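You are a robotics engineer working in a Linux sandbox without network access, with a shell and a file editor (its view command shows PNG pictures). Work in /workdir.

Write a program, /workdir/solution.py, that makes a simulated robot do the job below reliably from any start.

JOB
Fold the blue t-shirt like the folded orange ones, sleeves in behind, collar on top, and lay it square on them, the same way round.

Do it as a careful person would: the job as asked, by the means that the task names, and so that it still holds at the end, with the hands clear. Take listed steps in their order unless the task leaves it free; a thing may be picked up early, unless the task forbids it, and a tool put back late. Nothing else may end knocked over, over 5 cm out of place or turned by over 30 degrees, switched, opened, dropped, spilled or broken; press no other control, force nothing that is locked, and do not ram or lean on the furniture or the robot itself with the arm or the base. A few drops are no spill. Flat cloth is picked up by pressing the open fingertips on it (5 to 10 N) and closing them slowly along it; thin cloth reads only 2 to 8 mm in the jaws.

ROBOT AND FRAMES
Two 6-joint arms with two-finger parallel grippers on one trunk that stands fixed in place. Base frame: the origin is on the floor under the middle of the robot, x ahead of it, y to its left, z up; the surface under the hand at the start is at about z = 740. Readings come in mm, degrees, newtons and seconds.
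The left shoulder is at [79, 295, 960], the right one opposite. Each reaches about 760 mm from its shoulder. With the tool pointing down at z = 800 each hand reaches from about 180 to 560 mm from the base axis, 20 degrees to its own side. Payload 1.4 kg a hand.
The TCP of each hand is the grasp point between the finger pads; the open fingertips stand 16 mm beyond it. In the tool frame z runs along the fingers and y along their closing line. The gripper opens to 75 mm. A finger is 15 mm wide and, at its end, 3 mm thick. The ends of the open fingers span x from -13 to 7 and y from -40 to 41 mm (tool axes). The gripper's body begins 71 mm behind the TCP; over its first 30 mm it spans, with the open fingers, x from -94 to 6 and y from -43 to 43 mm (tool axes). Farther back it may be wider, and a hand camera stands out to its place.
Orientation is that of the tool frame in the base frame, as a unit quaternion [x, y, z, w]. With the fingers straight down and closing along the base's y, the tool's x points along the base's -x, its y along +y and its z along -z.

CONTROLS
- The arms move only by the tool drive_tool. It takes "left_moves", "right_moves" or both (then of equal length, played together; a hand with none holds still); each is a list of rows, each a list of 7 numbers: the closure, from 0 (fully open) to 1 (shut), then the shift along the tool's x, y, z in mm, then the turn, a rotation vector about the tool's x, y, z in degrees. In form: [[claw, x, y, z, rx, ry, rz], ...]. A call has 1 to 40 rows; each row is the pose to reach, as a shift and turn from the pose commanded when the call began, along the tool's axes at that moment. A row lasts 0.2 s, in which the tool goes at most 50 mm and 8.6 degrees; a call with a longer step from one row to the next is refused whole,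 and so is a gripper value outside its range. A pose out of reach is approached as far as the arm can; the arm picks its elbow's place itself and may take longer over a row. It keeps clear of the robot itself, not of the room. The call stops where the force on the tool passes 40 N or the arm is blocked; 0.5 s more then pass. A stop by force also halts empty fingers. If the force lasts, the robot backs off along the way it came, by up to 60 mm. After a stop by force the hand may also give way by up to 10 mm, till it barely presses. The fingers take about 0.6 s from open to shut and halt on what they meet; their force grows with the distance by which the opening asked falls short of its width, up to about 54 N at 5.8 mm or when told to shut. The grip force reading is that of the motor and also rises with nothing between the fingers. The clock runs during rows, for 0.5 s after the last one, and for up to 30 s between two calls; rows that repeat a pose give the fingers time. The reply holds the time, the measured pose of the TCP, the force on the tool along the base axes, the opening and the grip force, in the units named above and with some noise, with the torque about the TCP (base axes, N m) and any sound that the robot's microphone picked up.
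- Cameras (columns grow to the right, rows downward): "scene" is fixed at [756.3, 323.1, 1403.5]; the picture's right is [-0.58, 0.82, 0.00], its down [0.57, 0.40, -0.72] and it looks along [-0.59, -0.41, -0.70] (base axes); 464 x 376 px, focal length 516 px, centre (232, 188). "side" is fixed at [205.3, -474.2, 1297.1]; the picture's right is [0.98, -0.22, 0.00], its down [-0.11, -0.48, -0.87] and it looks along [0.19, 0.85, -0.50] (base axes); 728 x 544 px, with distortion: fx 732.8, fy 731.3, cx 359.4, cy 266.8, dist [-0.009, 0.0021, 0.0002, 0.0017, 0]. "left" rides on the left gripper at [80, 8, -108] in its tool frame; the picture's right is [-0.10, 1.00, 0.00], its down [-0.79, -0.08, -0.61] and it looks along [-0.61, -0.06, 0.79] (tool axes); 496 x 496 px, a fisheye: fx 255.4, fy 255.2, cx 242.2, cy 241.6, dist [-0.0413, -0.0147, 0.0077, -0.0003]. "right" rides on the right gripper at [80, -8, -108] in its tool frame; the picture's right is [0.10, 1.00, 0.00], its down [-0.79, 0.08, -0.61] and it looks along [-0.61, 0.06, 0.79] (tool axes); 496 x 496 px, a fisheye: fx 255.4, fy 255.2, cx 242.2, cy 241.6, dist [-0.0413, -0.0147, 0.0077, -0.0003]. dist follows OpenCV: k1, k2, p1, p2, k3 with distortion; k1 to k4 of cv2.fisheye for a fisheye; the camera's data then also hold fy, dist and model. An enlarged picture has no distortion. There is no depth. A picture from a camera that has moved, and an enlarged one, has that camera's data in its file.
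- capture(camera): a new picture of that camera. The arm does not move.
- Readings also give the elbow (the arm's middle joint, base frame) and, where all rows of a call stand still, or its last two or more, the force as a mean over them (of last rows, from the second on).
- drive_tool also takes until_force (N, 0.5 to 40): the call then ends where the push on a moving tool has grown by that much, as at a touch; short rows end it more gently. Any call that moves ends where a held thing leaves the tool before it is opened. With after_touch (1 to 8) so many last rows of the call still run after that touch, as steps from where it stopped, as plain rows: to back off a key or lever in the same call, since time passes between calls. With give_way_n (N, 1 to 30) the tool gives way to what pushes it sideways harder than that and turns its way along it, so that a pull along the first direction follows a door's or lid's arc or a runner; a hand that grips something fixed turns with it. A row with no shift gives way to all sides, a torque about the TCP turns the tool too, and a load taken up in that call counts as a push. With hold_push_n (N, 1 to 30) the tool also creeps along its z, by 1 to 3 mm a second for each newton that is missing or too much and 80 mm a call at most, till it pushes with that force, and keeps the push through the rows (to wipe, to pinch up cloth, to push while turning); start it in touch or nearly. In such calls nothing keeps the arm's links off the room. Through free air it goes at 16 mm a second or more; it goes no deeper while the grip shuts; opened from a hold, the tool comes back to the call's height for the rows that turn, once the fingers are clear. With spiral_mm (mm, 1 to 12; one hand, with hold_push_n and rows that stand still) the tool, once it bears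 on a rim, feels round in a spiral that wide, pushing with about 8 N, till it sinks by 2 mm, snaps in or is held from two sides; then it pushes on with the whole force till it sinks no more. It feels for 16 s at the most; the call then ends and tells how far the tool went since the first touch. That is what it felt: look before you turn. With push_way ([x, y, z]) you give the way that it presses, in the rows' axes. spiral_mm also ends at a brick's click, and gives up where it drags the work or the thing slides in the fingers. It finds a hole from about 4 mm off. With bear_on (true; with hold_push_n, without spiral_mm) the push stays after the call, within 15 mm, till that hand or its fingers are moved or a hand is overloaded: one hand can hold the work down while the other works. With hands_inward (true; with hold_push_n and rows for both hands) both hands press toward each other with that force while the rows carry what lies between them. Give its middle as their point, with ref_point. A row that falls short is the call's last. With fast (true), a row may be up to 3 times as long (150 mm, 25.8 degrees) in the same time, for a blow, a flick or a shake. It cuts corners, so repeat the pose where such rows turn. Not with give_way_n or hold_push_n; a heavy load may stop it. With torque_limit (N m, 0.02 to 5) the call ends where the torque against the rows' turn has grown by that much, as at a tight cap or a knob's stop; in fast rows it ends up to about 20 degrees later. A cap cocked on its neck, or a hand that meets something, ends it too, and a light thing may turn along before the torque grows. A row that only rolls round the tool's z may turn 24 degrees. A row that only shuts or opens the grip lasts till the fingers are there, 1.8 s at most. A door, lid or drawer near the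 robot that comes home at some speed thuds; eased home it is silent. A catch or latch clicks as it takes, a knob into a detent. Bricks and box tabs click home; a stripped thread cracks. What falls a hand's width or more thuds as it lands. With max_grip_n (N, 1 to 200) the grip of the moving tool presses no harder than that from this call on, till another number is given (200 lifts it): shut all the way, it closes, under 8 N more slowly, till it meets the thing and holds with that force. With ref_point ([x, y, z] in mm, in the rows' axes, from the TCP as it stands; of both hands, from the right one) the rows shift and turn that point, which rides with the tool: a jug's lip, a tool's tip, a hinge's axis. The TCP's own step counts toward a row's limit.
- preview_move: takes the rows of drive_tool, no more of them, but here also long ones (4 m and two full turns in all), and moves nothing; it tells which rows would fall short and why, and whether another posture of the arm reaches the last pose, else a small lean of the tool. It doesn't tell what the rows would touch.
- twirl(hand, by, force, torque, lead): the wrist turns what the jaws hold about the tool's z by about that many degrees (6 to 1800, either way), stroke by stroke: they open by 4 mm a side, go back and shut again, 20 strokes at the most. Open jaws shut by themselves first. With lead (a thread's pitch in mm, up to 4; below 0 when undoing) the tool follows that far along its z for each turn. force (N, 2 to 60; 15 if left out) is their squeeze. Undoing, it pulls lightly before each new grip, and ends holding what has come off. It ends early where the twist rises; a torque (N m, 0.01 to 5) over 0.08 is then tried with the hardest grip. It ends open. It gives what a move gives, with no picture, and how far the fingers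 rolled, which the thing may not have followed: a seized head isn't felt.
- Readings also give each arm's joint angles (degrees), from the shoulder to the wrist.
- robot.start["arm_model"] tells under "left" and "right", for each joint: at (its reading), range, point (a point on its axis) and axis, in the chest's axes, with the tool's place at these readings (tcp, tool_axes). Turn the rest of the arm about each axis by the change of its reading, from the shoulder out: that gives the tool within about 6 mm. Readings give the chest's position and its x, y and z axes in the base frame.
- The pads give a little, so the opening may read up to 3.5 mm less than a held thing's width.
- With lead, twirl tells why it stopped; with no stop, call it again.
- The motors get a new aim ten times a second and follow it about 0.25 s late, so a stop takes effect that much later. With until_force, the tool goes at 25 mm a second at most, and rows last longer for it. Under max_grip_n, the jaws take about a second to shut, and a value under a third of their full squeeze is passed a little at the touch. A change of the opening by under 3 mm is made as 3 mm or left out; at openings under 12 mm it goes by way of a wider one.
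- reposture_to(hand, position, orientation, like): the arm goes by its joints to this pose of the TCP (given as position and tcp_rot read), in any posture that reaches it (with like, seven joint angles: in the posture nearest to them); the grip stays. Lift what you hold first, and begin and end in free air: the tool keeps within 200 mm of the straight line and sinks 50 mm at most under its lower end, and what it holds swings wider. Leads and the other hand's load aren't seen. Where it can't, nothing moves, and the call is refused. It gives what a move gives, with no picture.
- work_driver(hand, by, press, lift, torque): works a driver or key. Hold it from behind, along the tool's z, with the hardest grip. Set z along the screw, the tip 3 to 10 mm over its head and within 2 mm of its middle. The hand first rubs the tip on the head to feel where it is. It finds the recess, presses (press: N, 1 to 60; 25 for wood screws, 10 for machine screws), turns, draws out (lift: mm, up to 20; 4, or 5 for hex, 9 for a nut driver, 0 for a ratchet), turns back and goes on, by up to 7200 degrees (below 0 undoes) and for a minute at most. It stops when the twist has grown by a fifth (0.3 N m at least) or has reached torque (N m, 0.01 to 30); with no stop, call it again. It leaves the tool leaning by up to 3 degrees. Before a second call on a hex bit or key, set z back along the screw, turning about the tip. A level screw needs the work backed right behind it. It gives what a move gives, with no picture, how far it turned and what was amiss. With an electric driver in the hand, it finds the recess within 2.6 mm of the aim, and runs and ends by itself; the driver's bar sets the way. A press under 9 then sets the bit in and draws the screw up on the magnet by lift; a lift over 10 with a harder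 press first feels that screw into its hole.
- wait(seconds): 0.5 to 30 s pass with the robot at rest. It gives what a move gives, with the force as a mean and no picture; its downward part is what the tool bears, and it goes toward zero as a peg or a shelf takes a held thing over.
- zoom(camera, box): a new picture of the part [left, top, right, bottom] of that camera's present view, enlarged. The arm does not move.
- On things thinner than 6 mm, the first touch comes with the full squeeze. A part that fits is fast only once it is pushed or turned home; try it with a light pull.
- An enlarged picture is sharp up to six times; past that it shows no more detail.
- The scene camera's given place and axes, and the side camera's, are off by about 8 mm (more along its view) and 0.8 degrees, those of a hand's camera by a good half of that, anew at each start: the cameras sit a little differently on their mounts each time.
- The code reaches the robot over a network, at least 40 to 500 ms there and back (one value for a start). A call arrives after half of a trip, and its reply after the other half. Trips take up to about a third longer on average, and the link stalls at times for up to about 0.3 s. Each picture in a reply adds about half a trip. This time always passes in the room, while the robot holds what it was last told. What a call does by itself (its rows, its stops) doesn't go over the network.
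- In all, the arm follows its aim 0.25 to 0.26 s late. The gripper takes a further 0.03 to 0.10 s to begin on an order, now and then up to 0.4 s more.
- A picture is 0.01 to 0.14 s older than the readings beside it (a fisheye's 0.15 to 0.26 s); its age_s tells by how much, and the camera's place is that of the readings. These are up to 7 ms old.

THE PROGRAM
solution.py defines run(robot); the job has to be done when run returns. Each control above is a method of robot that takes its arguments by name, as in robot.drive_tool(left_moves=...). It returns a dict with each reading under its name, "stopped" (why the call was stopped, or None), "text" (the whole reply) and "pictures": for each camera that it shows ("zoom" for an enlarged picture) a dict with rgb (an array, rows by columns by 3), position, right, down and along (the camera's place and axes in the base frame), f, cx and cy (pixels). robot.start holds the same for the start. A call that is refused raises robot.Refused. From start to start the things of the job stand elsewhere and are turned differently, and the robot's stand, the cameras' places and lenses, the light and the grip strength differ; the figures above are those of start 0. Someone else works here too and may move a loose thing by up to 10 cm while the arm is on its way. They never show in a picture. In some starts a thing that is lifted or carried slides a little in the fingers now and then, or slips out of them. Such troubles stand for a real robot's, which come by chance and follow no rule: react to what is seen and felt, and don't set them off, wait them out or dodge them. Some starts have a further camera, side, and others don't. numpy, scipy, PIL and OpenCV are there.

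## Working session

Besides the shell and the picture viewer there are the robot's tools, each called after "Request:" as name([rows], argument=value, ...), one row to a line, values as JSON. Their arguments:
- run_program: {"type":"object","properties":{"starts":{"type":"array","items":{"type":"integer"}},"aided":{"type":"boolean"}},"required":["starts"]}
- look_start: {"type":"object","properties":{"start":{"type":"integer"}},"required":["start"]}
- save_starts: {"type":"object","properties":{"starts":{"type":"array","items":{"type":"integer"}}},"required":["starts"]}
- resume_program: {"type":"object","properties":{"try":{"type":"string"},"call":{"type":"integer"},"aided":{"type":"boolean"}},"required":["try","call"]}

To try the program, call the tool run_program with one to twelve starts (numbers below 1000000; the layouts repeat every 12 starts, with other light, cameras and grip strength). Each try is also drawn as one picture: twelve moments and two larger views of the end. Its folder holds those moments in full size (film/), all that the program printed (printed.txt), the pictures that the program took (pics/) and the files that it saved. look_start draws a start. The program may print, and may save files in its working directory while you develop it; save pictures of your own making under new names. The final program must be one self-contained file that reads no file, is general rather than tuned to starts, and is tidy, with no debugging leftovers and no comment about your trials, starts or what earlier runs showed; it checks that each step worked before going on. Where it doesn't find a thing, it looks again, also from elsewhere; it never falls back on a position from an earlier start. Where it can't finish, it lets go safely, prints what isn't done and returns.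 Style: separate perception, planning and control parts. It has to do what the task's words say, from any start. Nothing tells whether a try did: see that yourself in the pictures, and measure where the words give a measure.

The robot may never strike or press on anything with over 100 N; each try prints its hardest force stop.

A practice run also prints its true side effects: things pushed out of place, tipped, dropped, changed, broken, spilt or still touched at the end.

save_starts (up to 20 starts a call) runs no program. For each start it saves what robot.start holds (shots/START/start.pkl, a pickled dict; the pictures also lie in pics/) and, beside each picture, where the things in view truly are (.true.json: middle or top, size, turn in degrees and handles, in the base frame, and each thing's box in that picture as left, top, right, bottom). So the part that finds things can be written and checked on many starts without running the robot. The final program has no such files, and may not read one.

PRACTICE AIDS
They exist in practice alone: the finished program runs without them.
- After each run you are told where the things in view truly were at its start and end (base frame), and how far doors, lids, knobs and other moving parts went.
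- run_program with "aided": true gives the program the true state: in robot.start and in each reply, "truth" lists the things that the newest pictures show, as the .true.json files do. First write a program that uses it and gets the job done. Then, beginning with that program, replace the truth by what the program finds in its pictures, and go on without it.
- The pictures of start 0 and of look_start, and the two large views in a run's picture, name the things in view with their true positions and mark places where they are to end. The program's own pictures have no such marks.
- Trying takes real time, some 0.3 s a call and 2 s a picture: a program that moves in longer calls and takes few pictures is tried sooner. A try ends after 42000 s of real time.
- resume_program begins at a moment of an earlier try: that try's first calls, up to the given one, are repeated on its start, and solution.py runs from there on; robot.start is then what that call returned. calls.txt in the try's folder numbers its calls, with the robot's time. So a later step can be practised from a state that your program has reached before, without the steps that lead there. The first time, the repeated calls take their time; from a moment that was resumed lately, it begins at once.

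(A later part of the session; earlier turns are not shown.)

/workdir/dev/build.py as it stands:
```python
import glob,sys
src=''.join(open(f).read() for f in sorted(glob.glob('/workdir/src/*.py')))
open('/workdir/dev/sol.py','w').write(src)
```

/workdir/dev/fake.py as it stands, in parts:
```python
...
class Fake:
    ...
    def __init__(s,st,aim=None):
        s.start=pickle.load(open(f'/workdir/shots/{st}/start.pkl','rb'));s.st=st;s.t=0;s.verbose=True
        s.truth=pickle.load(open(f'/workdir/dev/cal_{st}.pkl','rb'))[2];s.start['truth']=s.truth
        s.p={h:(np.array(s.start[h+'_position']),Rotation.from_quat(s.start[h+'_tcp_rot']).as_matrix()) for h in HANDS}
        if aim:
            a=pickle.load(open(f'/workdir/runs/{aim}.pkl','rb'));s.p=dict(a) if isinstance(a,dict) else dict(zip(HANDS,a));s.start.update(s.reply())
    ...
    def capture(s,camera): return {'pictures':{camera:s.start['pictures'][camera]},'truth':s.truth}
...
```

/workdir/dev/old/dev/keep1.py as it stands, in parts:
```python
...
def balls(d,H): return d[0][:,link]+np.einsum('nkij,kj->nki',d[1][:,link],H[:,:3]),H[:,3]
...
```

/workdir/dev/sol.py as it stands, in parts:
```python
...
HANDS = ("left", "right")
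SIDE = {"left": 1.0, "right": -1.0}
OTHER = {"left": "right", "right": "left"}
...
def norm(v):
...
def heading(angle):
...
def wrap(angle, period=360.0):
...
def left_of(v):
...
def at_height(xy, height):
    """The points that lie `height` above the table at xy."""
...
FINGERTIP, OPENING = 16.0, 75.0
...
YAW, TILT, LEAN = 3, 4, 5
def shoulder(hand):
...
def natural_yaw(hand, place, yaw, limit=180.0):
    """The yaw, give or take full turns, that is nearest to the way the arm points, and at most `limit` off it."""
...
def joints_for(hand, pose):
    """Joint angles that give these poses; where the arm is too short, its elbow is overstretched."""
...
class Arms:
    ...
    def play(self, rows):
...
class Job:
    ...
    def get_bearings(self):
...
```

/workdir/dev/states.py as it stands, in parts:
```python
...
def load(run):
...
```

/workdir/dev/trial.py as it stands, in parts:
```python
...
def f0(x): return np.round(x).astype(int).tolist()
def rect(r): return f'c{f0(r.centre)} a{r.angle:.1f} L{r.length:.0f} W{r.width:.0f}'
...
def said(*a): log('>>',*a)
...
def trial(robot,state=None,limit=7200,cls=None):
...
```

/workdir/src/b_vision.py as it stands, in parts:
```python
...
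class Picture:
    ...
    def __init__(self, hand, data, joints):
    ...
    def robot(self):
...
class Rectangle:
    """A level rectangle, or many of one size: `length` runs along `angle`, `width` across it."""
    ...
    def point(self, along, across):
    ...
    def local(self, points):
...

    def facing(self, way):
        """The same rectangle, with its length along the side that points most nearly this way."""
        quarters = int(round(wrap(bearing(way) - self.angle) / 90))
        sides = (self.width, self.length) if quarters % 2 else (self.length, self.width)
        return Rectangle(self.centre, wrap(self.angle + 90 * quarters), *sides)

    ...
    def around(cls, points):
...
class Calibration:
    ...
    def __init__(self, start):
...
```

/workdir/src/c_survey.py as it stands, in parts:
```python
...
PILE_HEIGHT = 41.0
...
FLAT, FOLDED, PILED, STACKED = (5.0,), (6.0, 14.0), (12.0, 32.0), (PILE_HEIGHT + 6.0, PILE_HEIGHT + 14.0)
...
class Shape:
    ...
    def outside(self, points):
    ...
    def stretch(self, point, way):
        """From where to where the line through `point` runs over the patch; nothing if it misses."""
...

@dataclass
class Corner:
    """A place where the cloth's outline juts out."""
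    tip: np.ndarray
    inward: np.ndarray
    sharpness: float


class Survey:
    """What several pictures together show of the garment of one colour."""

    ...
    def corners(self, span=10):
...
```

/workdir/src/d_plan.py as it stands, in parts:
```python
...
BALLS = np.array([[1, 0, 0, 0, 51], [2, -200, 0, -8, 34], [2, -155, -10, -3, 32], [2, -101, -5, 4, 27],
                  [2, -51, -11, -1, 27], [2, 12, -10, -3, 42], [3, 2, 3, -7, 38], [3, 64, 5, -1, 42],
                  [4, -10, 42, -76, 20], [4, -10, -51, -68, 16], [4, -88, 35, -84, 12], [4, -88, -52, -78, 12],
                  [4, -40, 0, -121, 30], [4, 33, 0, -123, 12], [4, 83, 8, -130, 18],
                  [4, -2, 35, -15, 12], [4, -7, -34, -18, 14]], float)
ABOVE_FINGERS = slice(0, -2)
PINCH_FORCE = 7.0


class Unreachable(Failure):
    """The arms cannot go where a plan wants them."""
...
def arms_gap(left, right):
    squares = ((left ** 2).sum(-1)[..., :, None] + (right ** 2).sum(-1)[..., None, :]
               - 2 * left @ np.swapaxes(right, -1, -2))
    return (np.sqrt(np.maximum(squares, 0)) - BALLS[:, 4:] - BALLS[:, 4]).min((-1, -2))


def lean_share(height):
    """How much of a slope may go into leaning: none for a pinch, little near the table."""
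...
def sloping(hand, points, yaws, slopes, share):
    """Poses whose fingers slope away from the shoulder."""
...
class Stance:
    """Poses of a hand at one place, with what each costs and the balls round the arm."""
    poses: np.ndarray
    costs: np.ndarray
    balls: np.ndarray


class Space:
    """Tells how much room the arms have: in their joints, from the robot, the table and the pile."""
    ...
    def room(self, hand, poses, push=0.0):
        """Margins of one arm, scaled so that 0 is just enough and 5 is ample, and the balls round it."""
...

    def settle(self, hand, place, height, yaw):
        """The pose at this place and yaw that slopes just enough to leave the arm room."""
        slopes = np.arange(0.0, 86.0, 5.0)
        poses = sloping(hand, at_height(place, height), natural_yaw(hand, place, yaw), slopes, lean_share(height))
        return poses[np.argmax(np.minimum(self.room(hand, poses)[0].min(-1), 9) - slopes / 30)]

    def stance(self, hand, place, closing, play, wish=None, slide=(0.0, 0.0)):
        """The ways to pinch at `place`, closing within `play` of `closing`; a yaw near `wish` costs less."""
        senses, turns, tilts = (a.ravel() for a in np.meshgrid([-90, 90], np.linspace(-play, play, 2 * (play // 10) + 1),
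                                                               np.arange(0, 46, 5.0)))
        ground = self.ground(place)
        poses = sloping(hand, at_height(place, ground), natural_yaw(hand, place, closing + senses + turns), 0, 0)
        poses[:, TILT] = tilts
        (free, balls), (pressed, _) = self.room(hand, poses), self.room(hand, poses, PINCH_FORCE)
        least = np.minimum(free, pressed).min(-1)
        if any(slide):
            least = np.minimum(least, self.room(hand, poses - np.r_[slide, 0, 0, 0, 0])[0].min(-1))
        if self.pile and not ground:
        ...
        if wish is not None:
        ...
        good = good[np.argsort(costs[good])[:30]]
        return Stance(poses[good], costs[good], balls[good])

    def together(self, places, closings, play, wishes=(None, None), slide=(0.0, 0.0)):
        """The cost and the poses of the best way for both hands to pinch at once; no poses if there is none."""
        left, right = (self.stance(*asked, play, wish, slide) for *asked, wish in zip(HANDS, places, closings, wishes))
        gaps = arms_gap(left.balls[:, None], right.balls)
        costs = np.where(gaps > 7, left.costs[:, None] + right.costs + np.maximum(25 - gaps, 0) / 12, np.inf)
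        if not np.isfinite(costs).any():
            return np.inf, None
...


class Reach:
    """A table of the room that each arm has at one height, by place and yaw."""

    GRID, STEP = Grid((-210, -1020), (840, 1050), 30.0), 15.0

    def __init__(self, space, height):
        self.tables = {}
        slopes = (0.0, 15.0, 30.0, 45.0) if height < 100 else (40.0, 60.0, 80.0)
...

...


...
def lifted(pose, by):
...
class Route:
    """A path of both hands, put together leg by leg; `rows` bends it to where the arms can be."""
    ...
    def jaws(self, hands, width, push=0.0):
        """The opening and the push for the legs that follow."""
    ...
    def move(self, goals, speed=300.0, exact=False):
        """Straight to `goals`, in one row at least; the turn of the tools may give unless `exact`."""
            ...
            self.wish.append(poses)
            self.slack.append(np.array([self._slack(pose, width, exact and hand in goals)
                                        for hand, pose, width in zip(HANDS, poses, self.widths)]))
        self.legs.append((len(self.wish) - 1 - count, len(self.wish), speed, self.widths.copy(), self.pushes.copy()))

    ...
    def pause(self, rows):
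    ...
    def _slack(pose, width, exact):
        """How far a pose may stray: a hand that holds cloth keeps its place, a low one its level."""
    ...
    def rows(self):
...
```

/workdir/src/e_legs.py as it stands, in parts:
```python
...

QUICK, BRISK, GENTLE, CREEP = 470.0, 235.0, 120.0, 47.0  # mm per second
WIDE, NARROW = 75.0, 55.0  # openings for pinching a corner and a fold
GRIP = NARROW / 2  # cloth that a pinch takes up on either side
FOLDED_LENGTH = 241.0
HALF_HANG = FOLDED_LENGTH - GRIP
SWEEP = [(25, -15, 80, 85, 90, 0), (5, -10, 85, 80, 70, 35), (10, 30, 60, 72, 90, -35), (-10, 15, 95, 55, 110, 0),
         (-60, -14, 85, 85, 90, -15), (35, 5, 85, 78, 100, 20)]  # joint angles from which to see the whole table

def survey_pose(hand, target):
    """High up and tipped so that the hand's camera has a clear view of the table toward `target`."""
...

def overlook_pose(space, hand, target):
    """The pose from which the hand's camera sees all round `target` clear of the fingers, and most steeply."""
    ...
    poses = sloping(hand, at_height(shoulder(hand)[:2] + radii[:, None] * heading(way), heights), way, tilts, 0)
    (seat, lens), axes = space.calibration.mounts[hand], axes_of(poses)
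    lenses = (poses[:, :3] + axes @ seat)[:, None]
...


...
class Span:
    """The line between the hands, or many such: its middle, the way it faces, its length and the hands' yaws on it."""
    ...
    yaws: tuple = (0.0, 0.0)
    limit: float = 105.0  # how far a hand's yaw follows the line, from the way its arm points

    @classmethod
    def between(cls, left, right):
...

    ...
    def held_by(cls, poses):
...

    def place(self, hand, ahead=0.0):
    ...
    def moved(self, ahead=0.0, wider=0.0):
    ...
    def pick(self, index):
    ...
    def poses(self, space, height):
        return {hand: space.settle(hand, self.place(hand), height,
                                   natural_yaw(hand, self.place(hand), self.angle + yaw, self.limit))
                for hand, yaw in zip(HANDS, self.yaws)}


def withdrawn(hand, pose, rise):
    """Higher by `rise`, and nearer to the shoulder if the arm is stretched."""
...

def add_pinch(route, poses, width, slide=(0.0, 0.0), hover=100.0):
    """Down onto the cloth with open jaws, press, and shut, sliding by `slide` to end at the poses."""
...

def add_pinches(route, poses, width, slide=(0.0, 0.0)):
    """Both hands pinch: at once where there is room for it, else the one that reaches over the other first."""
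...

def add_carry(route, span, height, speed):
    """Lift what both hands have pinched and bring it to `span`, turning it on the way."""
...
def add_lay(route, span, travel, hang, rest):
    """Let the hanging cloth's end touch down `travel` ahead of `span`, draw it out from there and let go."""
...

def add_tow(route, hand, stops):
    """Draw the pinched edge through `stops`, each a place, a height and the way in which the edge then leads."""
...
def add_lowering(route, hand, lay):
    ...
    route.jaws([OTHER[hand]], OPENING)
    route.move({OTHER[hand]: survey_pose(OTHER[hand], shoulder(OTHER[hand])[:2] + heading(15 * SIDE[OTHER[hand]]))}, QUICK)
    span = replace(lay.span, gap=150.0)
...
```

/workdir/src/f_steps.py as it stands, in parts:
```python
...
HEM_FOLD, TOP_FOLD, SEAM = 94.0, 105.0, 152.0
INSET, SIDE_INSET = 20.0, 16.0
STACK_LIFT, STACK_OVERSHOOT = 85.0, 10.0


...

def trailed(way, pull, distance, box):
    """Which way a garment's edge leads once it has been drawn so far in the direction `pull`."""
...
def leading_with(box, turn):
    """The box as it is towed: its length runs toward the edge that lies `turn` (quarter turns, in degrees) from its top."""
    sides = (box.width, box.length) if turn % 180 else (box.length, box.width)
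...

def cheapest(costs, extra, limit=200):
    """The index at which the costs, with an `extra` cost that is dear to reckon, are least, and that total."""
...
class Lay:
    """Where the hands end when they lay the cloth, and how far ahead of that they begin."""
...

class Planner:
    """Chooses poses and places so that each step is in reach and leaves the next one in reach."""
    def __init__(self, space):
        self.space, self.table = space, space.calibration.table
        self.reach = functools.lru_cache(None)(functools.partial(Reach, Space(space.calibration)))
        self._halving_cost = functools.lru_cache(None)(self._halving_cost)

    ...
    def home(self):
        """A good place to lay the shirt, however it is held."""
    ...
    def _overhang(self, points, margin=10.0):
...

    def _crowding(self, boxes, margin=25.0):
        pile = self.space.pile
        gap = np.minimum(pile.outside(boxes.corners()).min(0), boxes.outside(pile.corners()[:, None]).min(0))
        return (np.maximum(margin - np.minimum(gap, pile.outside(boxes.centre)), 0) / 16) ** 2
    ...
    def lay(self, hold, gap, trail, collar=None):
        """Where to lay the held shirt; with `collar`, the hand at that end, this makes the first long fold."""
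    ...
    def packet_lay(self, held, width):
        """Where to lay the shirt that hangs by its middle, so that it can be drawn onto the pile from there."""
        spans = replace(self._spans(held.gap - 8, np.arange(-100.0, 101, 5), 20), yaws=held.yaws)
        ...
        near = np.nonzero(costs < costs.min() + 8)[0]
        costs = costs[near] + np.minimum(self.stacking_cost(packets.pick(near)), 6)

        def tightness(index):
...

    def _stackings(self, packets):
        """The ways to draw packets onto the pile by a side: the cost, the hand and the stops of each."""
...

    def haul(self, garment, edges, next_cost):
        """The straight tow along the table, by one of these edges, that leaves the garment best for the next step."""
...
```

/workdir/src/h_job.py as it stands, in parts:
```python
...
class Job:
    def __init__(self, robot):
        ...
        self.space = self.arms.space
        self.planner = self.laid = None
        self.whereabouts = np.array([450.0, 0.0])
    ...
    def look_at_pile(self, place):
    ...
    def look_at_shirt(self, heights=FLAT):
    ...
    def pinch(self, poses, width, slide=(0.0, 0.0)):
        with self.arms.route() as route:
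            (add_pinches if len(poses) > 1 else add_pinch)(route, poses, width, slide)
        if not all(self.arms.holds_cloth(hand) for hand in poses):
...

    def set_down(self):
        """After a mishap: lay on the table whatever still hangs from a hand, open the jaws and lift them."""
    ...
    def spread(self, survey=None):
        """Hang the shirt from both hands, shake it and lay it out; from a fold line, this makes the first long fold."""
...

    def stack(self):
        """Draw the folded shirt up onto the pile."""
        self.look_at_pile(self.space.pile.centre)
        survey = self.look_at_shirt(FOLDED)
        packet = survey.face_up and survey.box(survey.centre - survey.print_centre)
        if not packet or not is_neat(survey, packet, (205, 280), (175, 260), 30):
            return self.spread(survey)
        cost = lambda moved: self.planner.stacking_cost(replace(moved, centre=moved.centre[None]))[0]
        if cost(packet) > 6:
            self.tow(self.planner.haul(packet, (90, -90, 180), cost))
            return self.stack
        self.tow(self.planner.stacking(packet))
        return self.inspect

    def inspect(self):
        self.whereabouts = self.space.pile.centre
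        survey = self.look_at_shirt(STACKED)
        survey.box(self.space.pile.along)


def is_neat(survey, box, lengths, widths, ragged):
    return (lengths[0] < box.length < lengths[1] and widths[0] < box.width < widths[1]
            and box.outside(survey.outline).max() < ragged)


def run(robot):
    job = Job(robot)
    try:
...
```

View /tmp/m.png

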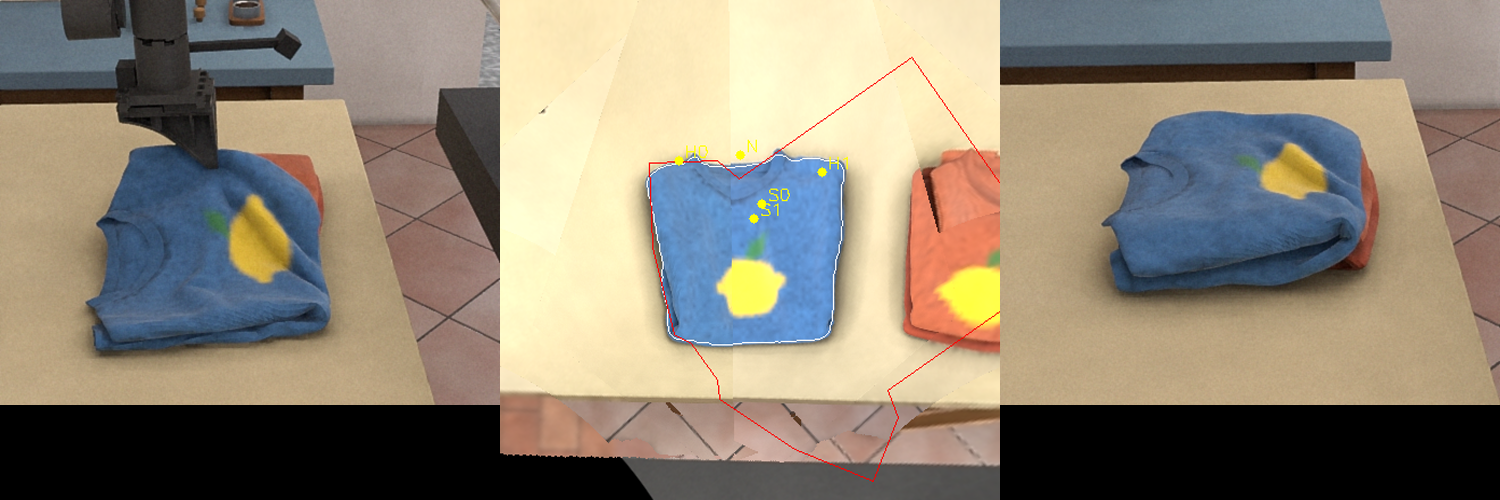

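```bash
cd /workdir
python3 - <<'E'
import re
def sub(path, old, new, count=1):
    s=open(path).read(); assert old in s, (path, old[:60]); open(path,'w').write(s.replace(old,new,count))
p='src/d_plan.py'
sub(p,'''ABOVE_FINGERS = slice(0, -2)
''','''ABOVE_FINGERS = slice(0, -2)
BERTH = BALLS[:, 4] + np.r_[18, 8, 8, 8, 8, np.zeros(len(BALLS) - 5)]  # elbow and forearm need more from the other arm
''')
sub(p,"- BALLS[:, 4:] - BALLS[:, 4]).min((-1, -2))","- BERTH[:, None] - BERTH).min((-1, -2))")
sub(p,'''    """Poses of a hand at one place, with what each costs and the balls round the arm."""''','''    """Poses of a hand at one place, with what each costs and the balls round the arm as it touches and as it presses."""''')
sub(p,'''    def settle(self, hand, place, height, yaw):
        """The pose at this place and yaw that slopes just enough to leave the arm room."""
        slopes = np.arange(0.0, 86.0, 5.0)
        poses = sloping(hand, at_height(place, height), natural_yaw(hand, place, yaw), slopes, lean_share(height))
''','''    def settle(self, hand, place, height, yaw, least_tilt=-90.0):
        """The pose at this place and yaw that slopes just enough to leave the arm room."""
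        slopes = np.arange(0.0, 86.0, 5.0)
        poses = sloping(hand, at_height(place, height), natural_yaw(hand, place, yaw), slopes, lean_share(height))
        poses[:, TILT] = np.maximum(poses[:, TILT], least_tilt)
''')
sub(p,"(free, balls), (pressed, _) = self.room","(free, balls), (pressed, pressed_balls) = self.room")
sub(p,"return Stance(poses[good], costs[good], balls[good])","return Stance(poses[good], costs[good], np.stack([balls[good], pressed_balls[good]], 1))")
sub(p,'''        gaps = arms_gap(left.balls[:, None], right.balls)
''','''        gaps = arms_gap(left.balls[:, None, :, None], right.balls[:, None]).min((-1, -2))
''')
sub(p,'''            self.slack.append(np.array([self._slack(pose, width, exact and hand in goals)
                                        for hand, pose, width in zip(HANDS, poses, self.widths)]))''','''            self.slack.append(np.array([self._slack(pose, width, push > 0 or (exact and hand in goals))
                                        for hand, pose, width, push in zip(HANDS, poses, self.widths, self.pushes)]))''')

p='src/e_legs.py'
sub(p,'''HALF_HANG = FOLDED_LENGTH - GRIP
''','''HALF_HANG = FOLDED_LENGTH - GRIP
CLOSE_GAP = 250.0  # hands nearer to each other than this slope apart
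''')
sub(p,'''    limit: float = 105.0  # how far a hand's yaw follows the line, from the way its arm points
''','''    limit: float = 105.0  # how far a hand's yaw follows the line, from the way its arm points
    floor: float = 0.0  # the height of what lies under it
''')
sub(p,'''        return {hand: space.settle(hand, self.place(hand), height,
                                   natural_yaw(hand, self.place(hand), self.angle + yaw, self.limit))
                for hand, yaw in zip(HANDS, self.yaws)}
''','''        return {hand: space.settle(hand, self.place(hand), self.floor + height,
                                   natural_yaw(hand, self.place(hand), self.angle + yaw, self.limit),
                                   20.0 if self.gap < CLOSE_GAP and SIDE[hand] * wrap(yaw) < 0 else -90.0)
                for hand, yaw in zip(HANDS, self.yaws)}
''')
s=open(p).read()
a=s.index('def add_pinch(route'); b=s.index('def add_carry(')
s=s[:a]+'''def add_touch(route, poses, width, hover=100.0):
    """Down onto the cloth with open jaws, and press."""
    route.jaws(poses, width)
    route.move({hand: lifted(pose, hover) for hand, pose in poses.items()}, QUICK)
    route.move({hand: lifted(pose, 30) for hand, pose in poses.items()}, BRISK)
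    route.move(poses, CREEP, exact=True)
    for share in (0.5, 1.0):
        route.jaws(poses, width, share * PINCH_FORCE)
        route.pause(1)


def add_pinch(route, poses, width, slide=(0.0, 0.0)):
    """Press and shut, sliding by `slide` to end at the poses. A hand that reaches over the other comes down first."""
    slide = np.r_[slide, 0, 0, 0, 0]
    starts = {hand: pose - slide for hand, pose in poses.items()}
    if len(poses) > 1 and arms_gap(*(route.space.room(hand, starts[hand])[1] for hand in HANDS)) < 45:
        near, far = sorted(HANDS, key=lambda hand: poses[hand][0])
        aside = starts[near] + [-10, 120 * SIDE[near], 0, 0, 0, 0]
        route.jaws(HANDS, width)
        route.move({near: lifted(aside, 130), far: lifted(starts[far], 150)}, QUICK)
        route.move({near: lifted(aside, 60), far: lifted(starts[far], 100)}, BRISK)
        add_touch(route, {far: starts[far]}, width)
        add_touch(route, {near: starts[near]}, width, 45.0)
    else:
        add_touch(route, starts, width)
    for step in range(5):
        route.jaws(poses, width * (1 - step / 4), PINCH_FORCE + 0.5 * (step % 2))
        route.move({hand: pose + slide * min(step + 1, 4) / 4 for hand, pose in starts.items()}, exact=True)
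    route.pause(1)
    route.jaws(poses, 0.0)


'''+s[b:]
a=s.index('def add_tow(')
s=s[:a]+'''def add_stacking(route, held, lay, hang):
    """Lift the folded shirt by its collar end, and lay it on the pile, its fold first."""
    for ahead, height in ((-10, 55), (-50, 140), (-100, hang + PILE_HEIGHT + 25)):
        route.move(held.moved(ahead).poses(route.space, height), BRISK)
    add_lay(route, lay.span, lay.travel, hang, 20)


def add_shove(route, hand, poses):
    """Both open fingers come down beside the pile, push its lowest shirt through the poses and draw back."""
    first, last = (pose + np.r_[26 * heading(pose[YAW]), 0, 0, 0, 0] for pose in (poses[0], poses[-1]))
    route.jaws([hand], OPENING)
    route.move({hand: lifted(first, 150), OTHER[hand]: parked(OTHER[hand])}, QUICK)
    route.move({hand: lifted(first, 35)}, BRISK)
    route.move({hand: first}, 1.5 * CREEP, exact=True)
    for pose in poses:
        route.move({hand: pose}, SHOVE_SPEED, exact=True)
    route.pause(2)
    route.move({hand: last}, GENTLE, exact=True)
    route.move({hand: withdrawn(hand, last, 130)}, BRISK)


'''+s[a:]
s=s.replace("QUICK, BRISK, GENTLE, CREEP = 470.0, 235.0, 120.0, 47.0","QUICK, BRISK, GENTLE, SHOVE_SPEED, CREEP = 470.0, 235.0, 120.0, 95.0, 47.0")
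s=s.replace('''def overlook_pose(''','''def parked(hand):
    """Out of the other arm's way."""
    return survey_pose(hand, shoulder(hand)[:2] + heading(15 * SIDE[hand]))


def overlook_pose(''')
s=s.replace("survey_pose(OTHER[hand], shoulder(OTHER[hand])[:2] + heading(15 * SIDE[OTHER[hand]]))","parked(OTHER[hand])")
open(p,'w').write(s)

p='src/f_steps.py'
s=open(p).read()
s=s.replace('add_pinches(','add_pinch(')
s=s.replace('''INSET, SIDE_INSET = 20.0, 16.0
STACK_LIFT, STACK_OVERSHOOT = 85.0, 10.0
''','''INSET, SIDE_INSET, COLLAR_INSET = 20.0, 12.0, 45.0
SHOVE_HEIGHT, SHOVE_TILT, FINGER_FACE = 9.0, -9.0, 7.0
FRICTION_RADII = np.array([100.0, 155.0])  # between which the pile's friction on the table acts
''')
s=s.replace("    \"\"\"The box as it is towed: its length","    \"\"\"The box as it is moved: its length")
s=s.replace('''def cheapest(''','''def shoved(box, drift, bend, run):
    """Where a box gets to on an arc that sets off `drift` beside its length and curves by `bend` radians a mm."""
    turn = np.degrees(bend * run)
    chord = run * np.sinc(turn / 360)
    return replace(box, centre=box.centre + chord[..., None] * heading(box.angle + drift + turn / 2), angle=box.angle + turn)


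def cheapest(''')
s=s.replace('''class Planner:''','''@dataclass
class Shove:
    """One hand's poses as it pushes the pile, and the places that the pile passes through."""
    hand: str
    poses: np.ndarray
    path: Rectangle
    cost: float


class Planner:''')
s=s.replace('''    def _crowding(self, boxes, margin=25.0):
        pile = self.space.pile
        gap''','''    def _crowding(self, boxes, pile=None, margin=25.0):
        pile = pile or self.space.pile
        gap''')
s=s.replace('''so that it can be drawn onto the pile from there."""''','''so that both hands can take it to the pile from there."""''')
s=s.replace('''        costs = costs[near] + np.minimum(self.stacking_cost(packets.pick(near)), 6)
''','''        collars = spans.pick(near).moved(HALF_HANG - 20 - COLLAR_INSET)
        costs = (costs[near] + np.minimum(self._inward_cost(collars, 0, 0, NARROW), 8)
                 + (wrap(collars.angle - self.berth.angle) / 45) ** 2 + self._crowding(packets.pick(near), self.berth, 50))
''')
a=s.index('    def _stackings('); b=s.index('    def haul(')
s=s[:a]+'''    def _inward_cost(self, spans, height, *aheads):
        """The cost of both hands standing at the spans, and ahead of them, with their fingers sloping toward each other."""
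        return sum(np.max([self.reach(height).cost(hand, spans.place(hand, ahead), spans.angle - 90 * SIDE[hand],
                                                   spans.angle - 70 * SIDE[hand]) for ahead in aheads], 0) for hand in HANDS)

    def stacking_cost(self, piles):
        """The cost of laying the folded shirt on a pile that stands there."""
        spans = Span(piles.point(piles.length / 2 - 20 - COLLAR_INSET, 0), piles.angle, piles.width - 25)
        return self._inward_cost(spans, PILE_HEIGHT + 20, 0, NARROW) + self._inward_cost(spans, 250, -190)

    @functools.cached_property
    def berth(self):
        """Where the pile will stand once both hands reach over it."""
        pile = self.space.pile
        for _ in range(3):
            if self.stacking_cost(replace(pile, centre=pile.centre[None]))[0] > STACKING_COST:
                pile = self.shove(pile, self.stacking_cost).path.pick(-1)
        return pile

    def stacking(self, packet, spots):
        """The poses that pinch the folded shirt behind its shoulders."""
        wishes = [packet.angle - 90 * SIDE[hand] for hand in HANDS]
        _, poses = self.space.together(spots, [packet.angle] * 2, 20, wishes, -GRIP * packet.along)
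        if not poses:
            raise Unreachable("the folded shirt's collar is out of reach")
        return poses

    def pile_lay(self, packet, poses):
        """The lay that brings the shirt, pinched at these poses, square onto the pile; and how far it hangs."""
        pile, held = self.space.pile, Span.held_by(poses)
        along, across = packet.local(held.middle)
        span = replace(held, middle=pile.point(along, across), angle=held.angle + wrap(pile.angle - packet.angle), floor=PILE_HEIGHT)
        hang = packet.length / 2 + along + 5
        return Lay(span, -hang - 15, 0.0), hang

    def shove(self, pile, goal_cost, garment=None):
        """The push on one side of the pile that leaves it best placed, keeping clear of the garment's box."""
        drift, bend, run = (a.ravel() for a in np.meshgrid(np.arange(-16.0, 17, 4), np.linspace(-1 / 300, 1 / 300, 21),
                                                           np.arange(10.0, 601, 10)))
        shoves = []
        for turn in (90, -90, 0, 180):
            box = leading_with(pile, turn)
            # How far to the left of the side's middle the push has to act; it must fall between the fingers.
            acts = -(np.outer(bend, FRICTION_RADII ** 2) + (box.length / 2 * np.sin(np.radians(drift)))[:, None])
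            costs = goal_cost(leading_with(shoved(box, drift, bend, run), -turn)) + run / 300 + (drift / 20) ** 2 + (bend * 400) ** 2
            for share in (0.35, 0.7, 1.0):
                boxes = shoved(box, drift, bend, share * run)
                costs += self._overhang(boxes.corners(), 15).sum(0) + (self._crowding(boxes, garment) if garment else 0)
            ways = functools.lru_cache(None)(lambda i: self._shoving(box, drift[i], bend[i], run[i], acts[i], garment))
            index, cost = cheapest(costs, lambda i: ways(i)[0], 600)
            path = leading_with(shoved(box, drift[index], bend[index], np.linspace(0, run[index], 5)), -turn)
            shoves.append(Shove(*ways(index)[1:], path, cost))
        best = min(shoves, key=lambda shove: shove.cost)
        if best.cost == np.inf:
            raise Unreachable("no side of the pile is in reach")
        return best

    def _shoving(self, box, drift, bend, run, acts, garment):
        """The cost, the hand and the poses of the best way to push the box along this arc."""
        boxes = shoved(box, drift, bend, np.linspace(0, run, int(run / 55) + 2))
        offsets, leans = (a.ravel() for a in np.meshgrid(acts.mean() + np.arange(-24.0, 25, 8), [0.0, 5.0, -5.0]))
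        places = boxes.point(-box.length / 2 - FINGER_FACE, offsets[:, None, None])
        costs = (abs(acts - offsets[:, None]).max(1) / 30) ** 4 + abs(leans) / 10
        costs[abs(offsets) > box.width / 2 - OPENING / 2 - 15] = np.inf
        if garment:
            costs[garment.outside(places[:, 0] - 26 * box.along) < 50] = np.inf
        ways = []
        for hand in HANDS:
            poses = np.stack(np.broadcast_arrays(*np.moveaxis(at_height(places, SHOVE_HEIGHT + 0.6 * abs(leans[:, None])), -1, 0),
                                                 natural_yaw(hand, places, boxes.angle + 180), SHOVE_TILT, leans[:, None]), -1)
            behind = poses[:, :1] - np.r_[26 * box.along, 0, 0, 0, 0]
            least = self.bare.room(hand, np.concatenate([behind, poses], 1))[0].min((1, 2))
            totals = np.where(least > 1.5, costs + np.maximum(6 - least, 0) / 4, np.inf)
            ways.append((totals.min(), hand, poses[totals.argmin()]))
        return min(ways, key=lambda way: way[0])

'''+s[b:]
s=s.replace('''        self.reach = functools.lru_cache(None)(functools.partial(Reach, Space(space.calibration)))
''','''        self.bare = Space(space.calibration)
        self.reach = functools.lru_cache(None)(functools.partial(Reach, self.bare))
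''')
s=s.replace('''FRICTION_RADII =''','''STACKING_COST = 1.5  # at most, for the pile to count as within reach of both hands
FRICTION_RADII =''')
open(p,'w').write(s)

p='src/h_job.py'
s=open(p).read()
s=s.replace("(add_pinches if len(poses) > 1 else add_pinch)(route","add_pinch(route")
s=s.replace("self.planner = self.laid = None","self.planner = self.laid = self.pile_home = None")
s=s.replace('''    def set_down(self):''','''    def shove(self, shove):
        self.pile_home = self.pile_home or self.space.pile
        route = Route(self.planner.bare, self.arms.row)
        add_shove(route, shove.hand, shove.poses)
        self.arms.play(route.rows())

    def set_down(self):''')
a=s.index('    def stack(self):'); b=s.index('def is_neat')
s=s[:a]+'''    def stack(self):
        """Push the pile to where both hands reach over it, and lay the folded shirt on it."""
        self.look_at_pile(self.space.pile.centre)
        survey = self.look_at_shirt(FOLDED)
        packet = survey.face_up and survey.frame(survey.centre - survey.print_centre)
        if not packet or not is_neat(survey, packet, (205, 280), (175, 260), 30):
            return self.spread(survey)
        pile = self.space.pile
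        if self.planner.stacking_cost(replace(pile, centre=pile.centre[None]))[0] > 2 * STACKING_COST:
            shove = self.planner.shove(pile, self.planner.stacking_cost, packet)
            self.shove(shove)
            self.space.pile = shove.path.pick(-1)
            return self.stack
        poses = self.planner.stacking(packet, shoulder_spots(survey, packet))
        self.pinch(poses, NARROW, -(GRIP - 3) * packet.along)
        poses = {hand: self.arms.pose(hand) for hand in HANDS}
        with self.arms.route() as route:
            add_stacking(route, Span.held_by(poses), *self.planner.pile_lay(packet, poses))
        return self.inspect

    def inspect(self):
        self.whereabouts = self.space.pile.centre
        survey = self.look_at_shirt(STACKED)
        survey.frame(self.space.pile.along)


'''+s[b:]
open(p,'w').write(s)

p='src/f_steps.py'
sub(p,'''def trailed(''','''def shoulder_spots(survey, packet):
    """Where the left and the right hand pinch the folded shirt: through all layers, behind its shoulders."""
    across = left_of(packet.along)
    ends = [packet.point(0, side * (packet.width / 2 - 25)) for side in (1, -1)]
    middle = packet.point(min(survey.shape.stretch(end, packet.along)[1] for end in ends) - COLLAR_INSET, 0)
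    edges = survey.shape.stretch(middle, across) + [SIDE_INSET + 4, -SIDE_INSET - 4]
    return middle + edges[::-1, None] * across


def trailed(''')
s=open('src/c_survey.py').read().rstrip('\n')+'''

    def frame(self, up):
        """That rectangle, drawn out to the tips of the collar."""
        box = self.box(up)
        low, high = -box.length / 2, box.local(self.outline)[:, 0].max()
        return Rectangle(box.point((low + high) / 2, 0), box.angle, high - low, box.width)
'''
open('src/c_survey.py','w').write(s)
E
python3 dev/build.py; cat dev/fake.py | head -50
cat > /tmp/sh.py <<'E'
import sys;sys.path.insert(0,'/workdir/dev')
from kit import *
for st in range(24,36):
    try: d=pickle.load(open(sorted(__import__('glob').glob(f'/workdir/runs/018_start{st}/state_*'))[0],'rb'))
    except Exception: print(st,'none');continue
    S=Space(d['calibration']);S.pile=pile=d['pile'];P=Planner(S);t=time.time()
    c=lambda p:round(float(P.stacking_cost(replace(p,centre=p.centre[None]))[0]),1)
    print('layout',st%12,'pile',pile.centre,round(pile.angle),'cost',c(pile))
    for k in range(3):
        if c(pile)<STACKING_COST: break
        try: s=P.shove(pile,P.stacking_cost)
        except Failure as e: print('   ',e);break
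        pile=s.path.pick(-1);print('   ',s.hand,'->',pile.centre,round(pile.angle),'cost',round(s.cost,1),c(pile),s.poses[0],s.poses[-1],round(time.time()-t))
E
python3 /tmp/sh.py
```

```text
"""kinematic stand-in to catch errors before a slow run"""
from kit import *
def frame_joints(h,p,R):
    yaw,lean,tilt=Rotation.from_matrix(R@TOOL_DOWN).as_euler("ZXY",degrees=True);return joints_for(h,np.r_[p+16*R[:,2],yaw,-tilt,lean])
class Fake:
    class Refused(Exception):pass
    def __init__(s,st,aim=None):
        s.start=pickle.load(open(f'/workdir/shots/{st}/start.pkl','rb'));s.st=st;s.t=0;s.verbose=True
        s.truth=pickle.load(open(f'/workdir/dev/cal_{st}.pkl','rb'))[2];s.start['truth']=s.truth
        s.p={h:(np.array(s.start[h+'_position']),Rotation.from_quat(s.start[h+'_tcp_rot']).as_matrix()) for h in HANDS}
        if aim:
            a=pickle.load(open(f'/workdir/runs/{aim}.pkl','rb'));s.p=dict(a) if isinstance(a,dict) else dict(zip(HANDS,a));s.start.update(s.reply())
    def reply(s):
        r={'stopped':None,'text':'','time_s':round(s.t,1),'truth':s.truth}
        for h in HANDS:
            r[h+'_position']=s.p[h][0].tolist();r[h+'_tcp_rot']=Rotation.from_matrix(s.p[h][1]).as_quat();r[h+'_force']=[0,0,0];r[h+'_grip_width']=5.
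            r[h+'_joint angles']=np.insert(frame_joints(h,*s.p[h]),2,0)
        return r
    def drive_tool(s,fast=False,**kw):
        for h in HANDS:
            if h+'_moves' not in kw: continue
            p0,R0=s.p[h];assert len(kw[h+'_moves'])<=40
            for row in kw[h+'_moves']:
                p,R=p0+R0@row[1:4],R0@rot_vector(row[4:]);k=3 if fast else 1
                assert 0<=row[0]<=1 and norm(p-s.p[h][0])<=50*k and norm(turn_between(s.p[h][1],R))<=8.6*k,(norm(p-s.p[h][0]),norm(turn_between(s.p[h][1],R)))
                s.p[h]=p,R
            n=len(kw[h+'_moves'])
        s.t+=n*.2+.8;return s.reply()
    def wait(s,seconds): s.t+=seconds;return s.reply()
    def capture(s,camera): return {'pictures':{camera:s.start['pictures'][camera]},'truth':s.truth}
    def zoom(s,camera,box): return {'pictures':{'zoom':s.start['pictures'][camera]},'truth':s.truth}
    def preview_move(s,**kw):
        Q={}
        for h in HANDS:
            p0,R0=s.p[h];Q[h]=np.array([frame_joints(h,p0+R0@row[1:4],R0@rot_vector(row[4:])) for row in kw[h+'_moves']])
        m=[joint_margins(Q[h]) for h in HANDS];B=[arm_balls(h,Q[h]) for h in HANDS];b=[body_gap(h,x) for h,x in zip(HANDS,B)];g=arms_gap(*B)
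        if s.verbose: print('preview',len(g),'joint',[int(v.min()) for v in m],'body',[int(v.min()) for v in b],'arms',int(g.min()),'at',g.argmin(),'roll',[int(abs(Q[h][:,5]).max()) for h in HANDS])
        return {'text':'every row is in reach'}
layout 0 pile [ 535.5 -314. ] -2 cost 25.2
    right -> [540.3 -84.3] 7 cost 0.9 0.0 [ 528.7 -422.8  749.   -91.6   -9.     0. ] [ 550.2 -192.8  749.   -82.8   -9.     0. ] 6
layout 1 pile [ 431.7 -376.7] 9 cost 25.2
    right -> [ 418.  -297.9] 11 cost 0.3 0.0 [ 454.8 -485.3  749.   -80.9   -9.     0. ] [ 444.  -405.8  749.   -79.4   -9.     0. ] 6
layout 2 pile [ 489.1 -411.1] -17 cost 25.2
    right -> [ 500.4 -142.7] 4 cost 1.2 0.0 [ 486.4 -523.4  749.  -106.7   -9.     0. ] [ 537.4 -248.8  749.   -86.1   -9.     0. ] 6
layout 3 pile [ 411.8 -335.4] -5 cost 25.2
    right -> [ 420.2 -225.7] -3 cost 0.4 0.0 [ 407.  -445.4  749.   -95.4   -9.     0. ] [ 419.4 -335.8  749.   -93.3   -9.     0. ] 6
28 none
layout 5 pile [598.5  73.2] 32 cost 25.2
    left -> [607.   78.5] 32 cost 25.2 25.2 [ 493.2    7.6  749.  -148.1   -9.     0. ] [ 501.7   12.9  749.  -148.1   -9.     0. ] 7
    left -> [615.5  83.8] 32 cost 25.2 25.2 [ 501.7   12.9  749.  -148.1   -9.     0. ] [ 510.2   18.2  749.  -148.1   -9.     0. ] 10
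    left -> [624.   89.1] 32 cost 25.2 25.2 [ 510.2   18.2  749.  -148.1   -9.     0. ] [ 518.7   23.5  749.  -148.1   -9.     0. ] 14
layout 6 pile [ 530.  -458.8] -15 cost 25.2
    right -> [ 527.5 -468.5] -15 cost 25.3 25.2 [ 544.9 -349.3  749.    75.2   -9.     0. ] [ 542.  -358.9  749.    75.3   -9.     0. ] 8
    right -> [ 524.9 -478.1] -15 cost 25.7 25.6 [ 547.5 -360.3  749.    75.3   -9.     0. ] [ 544.9 -370.   749.    75.3   -9.     0. ] 12
    right -> [ 519.8 -486.7] -15 cost 33.7 32.3 [ 570.1 -376.6  752.    75.3   -9.    -5. ] [ 565.3 -385.3  752.    75.2   -9.    -5. ] 16
layout 7 pile [ 418.4 -412.1] -11 cost 25.2
    right -> [ 425.1 -232.5] -1 cost 0.8 0.0 [ 420.9 -522.6  749.  -101.3   -9.     0. ] [ 447.3 -340.7  749.   -91.    -9.     0. ] 6
layout 8 pile [ 104.1 -692.5] -31 cost 76.0
    right -> [ 175.  -729.6] -32 cost 50.8 50.5 [ -10.4 -636.7  749.  -210.8   -9.     0. ] [  62.1 -670.7  749.  -212.3   -9.     0. ] 8
    right -> [ 183.8 -734.3] -32 cost 50.6 50.4 [  53.  -685.1  749.  -212.3   -9.     0. ] [  61.5 -690.6  749.  -212.    -9.     0. ] 12
    right -> [ 192.6 -738.9] -31 cost 50.9 50.4 [  58.5 -695.5  749.  -212.    -9.     0. ] [  67.  -701.4  749.  -211.4   -9.     0. ] 16
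layout 9 pile [ 488.6 -359.9] -26 cost 25.2
    right -> [519.7 -53.7] -2 cost 1.5 0.0 [ 474.2 -475.8  749.  -115.6   -9.     0. ] [ 553.  -165.6  749.   -92.    -9.     0. ] 6
layout 10 pile [ 441.2 -337.3] 25 cost 8.6
    right -> [ 437.7 -327.9] 25 cost 0.1 0.0 [ 473.4 -444.1  749.   -65.4   -9.     0. ] [ 469.9 -434.7  749.   -65.4   -9.     0. ] 6
layout 11 pile [ 549.8 -276.8] -21 cost 25.2
    right -> [528.2 -28.9] -1 cost 1.8 0.0 [ 559.2 -394.9  749.  -110.6   -9.     0. ] [ 575.8 -137.5  749.   -91.5   -9.     0. ] 7
```

```bash
cd /workdir && cat > /tmp/pr.py <<'E'
import sys;sys.path.insert(0,'/workdir/dev')
from kit import *
d=pickle.load(open('/workdir/runs/018_start30/state_028_spread.pkl','rb'));C=d['calibration'];print(C.errors['right'][:6]);S=Space(C)
for off in (-110,-90,-75,-60,-45):
  for tilt in (-9,-3,3):
    out=[]
    for lean in (0,5,9,20):
        best=0
        for r in range(400,680,5):
            p=np.r_[shoulder('right')[:2]+r*heading(-25),749,-25+off,tilt,lean*np.sign(-off)]
            if S.room('right',p)[0].min()>1.5: best=r
        out.append(best)
    print(off,tilt,out)
p=np.r_[shoulder('right')[:2]+530*heading(-25),749,-100,-9,0];print(S.room('right',p)[0],joints_for('right',p))
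E
python3 /tmp/pr.py
```

```text
[ 0.3  0.1 -0.  -0.8 -0.6 -1.3]
-110 -9 [545, 565, 585, 630]
-110 -3 [540, 560, 575, 625]
-110 3 [530, 555, 570, 615]
-90 -9 [515, 535, 555, 600]
-90 -3 [520, 540, 560, 605]
-90 3 [520, 545, 560, 610]
-75 -9 [495, 515, 530, 575]
-75 -3 [505, 525, 540, 585]
-75 3 [515, 535, 550, 600]
-60 -9 [475, 495, 505, 545]
-60 -3 [490, 510, 525, 560]
-60 3 [505, 525, 540, 580]
-45 -9 [460, 475, 485, 510]
-45 -3 [480, 495, 505, 535]
-45 3 [500, 515, 525, 555]
[113.5  23.4 -34.6  -5.1  78.3  47.2  53.4  26.2] [-32.2  92.7   0.4  90.3  81.7  67.5]
```

```bash
cd /workdir && cat > dev/ed.py <<'E'
def sub(path, old, new, count=1):
    path='/workdir/src/'+path if '/' not in path else path
    s=open(path).read(); assert old in s, (path, old[:70]); open(path,'w').write(s.replace(old,new,count))
def cut(path, start, end, new):
    path='/workdir/src/'+path if '/' not in path else path
    s=open(path).read(); a=s.index(start); b=s.index(end,a) if end else len(s); open(path,'w').write(s[:a]+new+s[b:])
E
cd dev && python3 - <<'E'
from ed import *
sub('d_plan.py','''class Reach:
    """A table of the room that each arm has at one height, by place and yaw."""
''','''@functools.lru_cache(None)
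class Reach:
    """A table of the room that each arm has at one height, by place and yaw."""
''')
sub('d_plan.py','''    def __init__(self, space, height):
        self.tables = {}''','''    def __init__(self, calibration, height):
        space, self.tables = Space(calibration), {}''')
sub('f_steps.py',"functools.lru_cache(None)(functools.partial(Reach, self.bare))","functools.partial(Reach, space.calibration)")
sub('f_steps.py','''        return self._inward_cost(spans, PILE_HEIGHT + 20, 0, NARROW) + self._inward_cost(spans, 250, -190)''',
'''        beyond = sum(np.maximum(norm(spans.place(hand) - shoulder(hand)[:2]) - 590, 0) for hand in HANDS)
        return np.minimum(self._inward_cost(spans, PILE_HEIGHT + 20, 0, NARROW) + self._inward_cost(spans, 250, -190), 5) + beyond / 25''')
sub('f_steps.py','''        offsets, leans = (a.ravel() for a in np.meshgrid(acts.mean() + np.arange(-24.0, 25, 8), [0.0, 5.0, -5.0]))''',
'''        offsets, tilts, leans = (a.ravel() for a in np.meshgrid(acts.mean() + np.arange(-24.0, 25, 12), [-9.0, -3.0], [0.0, 6.0, -6.0]))''')
sub('f_steps.py',"** 4 + abs(leans) / 10","** 4 + abs(leans) / 10 + (tilts + 9) / 20")
sub('f_steps.py',"boxes.angle + 180), SHOVE_TILT, leans[:, None]), -1)","boxes.angle + 180), tilts[:, None], leans[:, None]), -1)")
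sub('f_steps.py',"SHOVE_HEIGHT, SHOVE_TILT, FINGER_FACE = 9.0, -9.0, 7.0","SHOVE_HEIGHT, FINGER_FACE = 8.0, 7.0")
sub('f_steps.py',"lambda i: ways(i)[0], 600)","lambda i: ways(i)[0], 2500)")
sub('f_steps.py','''def cheapest(''','''def misplacement(boxes, home):
    return (norm(boxes.centre - home.centre) / 12) ** 2 + (wrap(boxes.angle - home.angle) / 6) ** 2


def cheapest(''')
sub('b_vision.py','''    def facing(self, way):''','''    def carried(self, old, new):
        """This rectangle after the move that took another from `old` to `new`."""
        return replace(self, centre=new.point(*old.local(self.centre)), angle=self.angle + wrap(new.angle - old.angle))

    def facing(self, way):''')
E
cd .. && python3 dev/build.py && python3 /tmp/sh.py
```

```text
layout 0 pile [ 535.5 -314. ] -2 cost 11.3
    right -> [532.1 -64.1] 3 cost 0.9 0.0 [ 526.1 -422.7  748.   -91.6   -9.     0. ] [ 531.8 -173.2  748.   -86.8   -9.     0. ] 16
layout 1 pile [ 431.7 -376.7] 9 cost 9.7
    right -> [ 408.3 -248.8] 12 cost 0.5 0.0 [ 454.8 -485.3  748.   -80.9   -9.     0. ] [ 436.1 -356.3  748.   -78.4   -9.     0. ] 14
layout 2 pile [ 489.1 -411.1] -17 cost 14.0
    right -> [508.8 -93. ] 2 cost 1.3 0.0 [ 481.  -521.7  748.  -106.7   -9.     0. ] [ 536.  -200.6  748.   -88.4   -9.     0. ] 15
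layout 3 pile [ 411.8 -335.4] -5 cost 8.9
    right -> [ 421.8 -195.8] -3 cost 0.5 0.0 [ 407.  -445.4  748.   -95.4   -9.     0. ] [ 422.1 -305.9  748.   -92.8   -9.     0. ] 14
28 none
layout 5 pile [598.5  73.2] 32 cost 9.8
    left -> [607.   78.5] 32 cost 10.2 10.2 [ 493.2    7.6  748.  -148.1   -9.     0. ] [ 501.7   12.9  748.  -148.1   -9.     0. ] 20
    left -> [615.5  83.8] 32 cost 10.6 10.6 [ 501.7   12.9  748.  -148.1   -9.     0. ] [ 510.2   18.2  748.  -148.1   -9.     0. ] 37
    left -> [624.   89.1] 32 cost 11.0 11.0 [ 510.2   18.2  748.  -148.1   -9.     0. ] [ 518.7   23.5  748.  -148.1   -9.     0. ] 55
layout 6 pile [ 530.  -458.8] -15 cost 16.4
    right -> [529.7 -81.1] 7 cost 3.6 0.0 [ 502.1 -564.8  751.6 -104.8   -3.     6. ] [ 543.1 -189.9  751.6  -83.1   -3.     6. ] 20
layout 7 pile [ 418.4 -412.1] -11 cost 12.0
    right -> [ 430.3 -192.6] -3 cost 0.8 0.0 [ 415.4 -521.5  748.  -101.3   -9.     0. ] [ 443.2 -301.3  748.   -92.9   -9.     0. ] 13
layout 8 pile [ 104.1 -692.5] -31 cost 19.3
    right -> [ -36.  -615.9] -19 cost 17.2 15.1 [ 226.5 -734.9  751.6  -30.8   -3.    -6. ] [  92.6 -631.3  751.6  -18.6   -3.    -6. ] 19
    right -> [ 403.3 -305.3] 73 cost 9.4 5.0 [-172.2 -622.9  748.  -198.6   -9.     0. ] [ 414.3 -441.3  748.  -106.9   -9.     0. ] 32
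    right -> [ 454.  -132.7] 66 cost 0.8 0.1 [ 363.6 -425.8  748.  -106.9   -9.     0. ] [ 400.1 -247.6  748.  -113.8   -9.     0. ] 42
layout 9 pile [ 488.6 -359.9] -26 cost 13.1
    right -> [519.7 -53.7] -2 cost 1.5 0.0 [ 474.2 -475.8  748.  -115.6   -9.     0. ] [ 553.  -165.6  748.   -92.    -9.     0. ] 15
layout 10 pile [ 441.2 -337.3] 25 cost 7.8
    right -> [ 413.1 -262.4] 25 cost 0.3 0.0 [ 469.8 -445.7  748.   -65.4   -9.     0. ] [ 441.6 -370.9  748.   -65.4   -9.     0. ] 13
layout 11 pile [ 549.8 -276.8] -21 cost 12.0
    right -> [528.2 -28.9] -1 cost 1.8 0.0 [ 559.2 -394.9  748.  -110.6   -9.     0. ] [ 575.8 -137.5  748.   -91.5   -9.     0. ] 21
```

```bash
cd /workdir && cat > dev/exp_push.py <<'E'
from trial import *
def oranges(job):
    r=job.robot.r.capture(camera='scene');job.robot.n+=1
    said('TRUTH',[(t['name'],f0(t.get('centre',t.get('top'))),t.get('turn',t.get('yaw'))) if 0 else {k:v for k,v in t.items() if k not in('box','corners','size')} for t in r['truth'] if 'orange' in t['name']])
class Push(Trial):
    def do(s):
        s.get_bearings();oranges(s);S=s.look_at_shirt();heap=Rectangle.around(S.outline);said('heap',rect(heap));home=s.space.pile
        def go(cost):
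            sh=s.planner.shove(s.space.pile,cost,heap);want=sh.path.pick(-1);said('SHOVE',sh.hand,f0(sh.poses[0]),f0(sh.poses[-1]),'want',rect(want),round(sh.cost,1))
            s.shove(sh);s.look_at_pile(want.centre);said('MISS',f0(want.local(s.space.pile.centre)),round(wrap(s.space.pile.angle-want.angle),1));oranges(s)
        go(s.planner.stacking_cost)
        for k in range(4):
            go(lambda p:misplacement(p,home));said('HOME',f0(home.local(s.space.pile.centre)),round(wrap(s.space.pile.angle-home.angle),1))
            if misplacement(s.space.pile,home)<2.5: break
E
cat > solution.py <<'E'
import sys
sys.path.insert(0,'/workdir/dev')
def run(robot):
    import trial,exp_push
    trial.trial(robot,cls=exp_push.Push)
E
sed -i 's/^wrapfn(sol.Planner,.halving_poses.*$//' dev/trial.py; cd dev && python3 -c "import exp_push"
```

```text
(no output)
```

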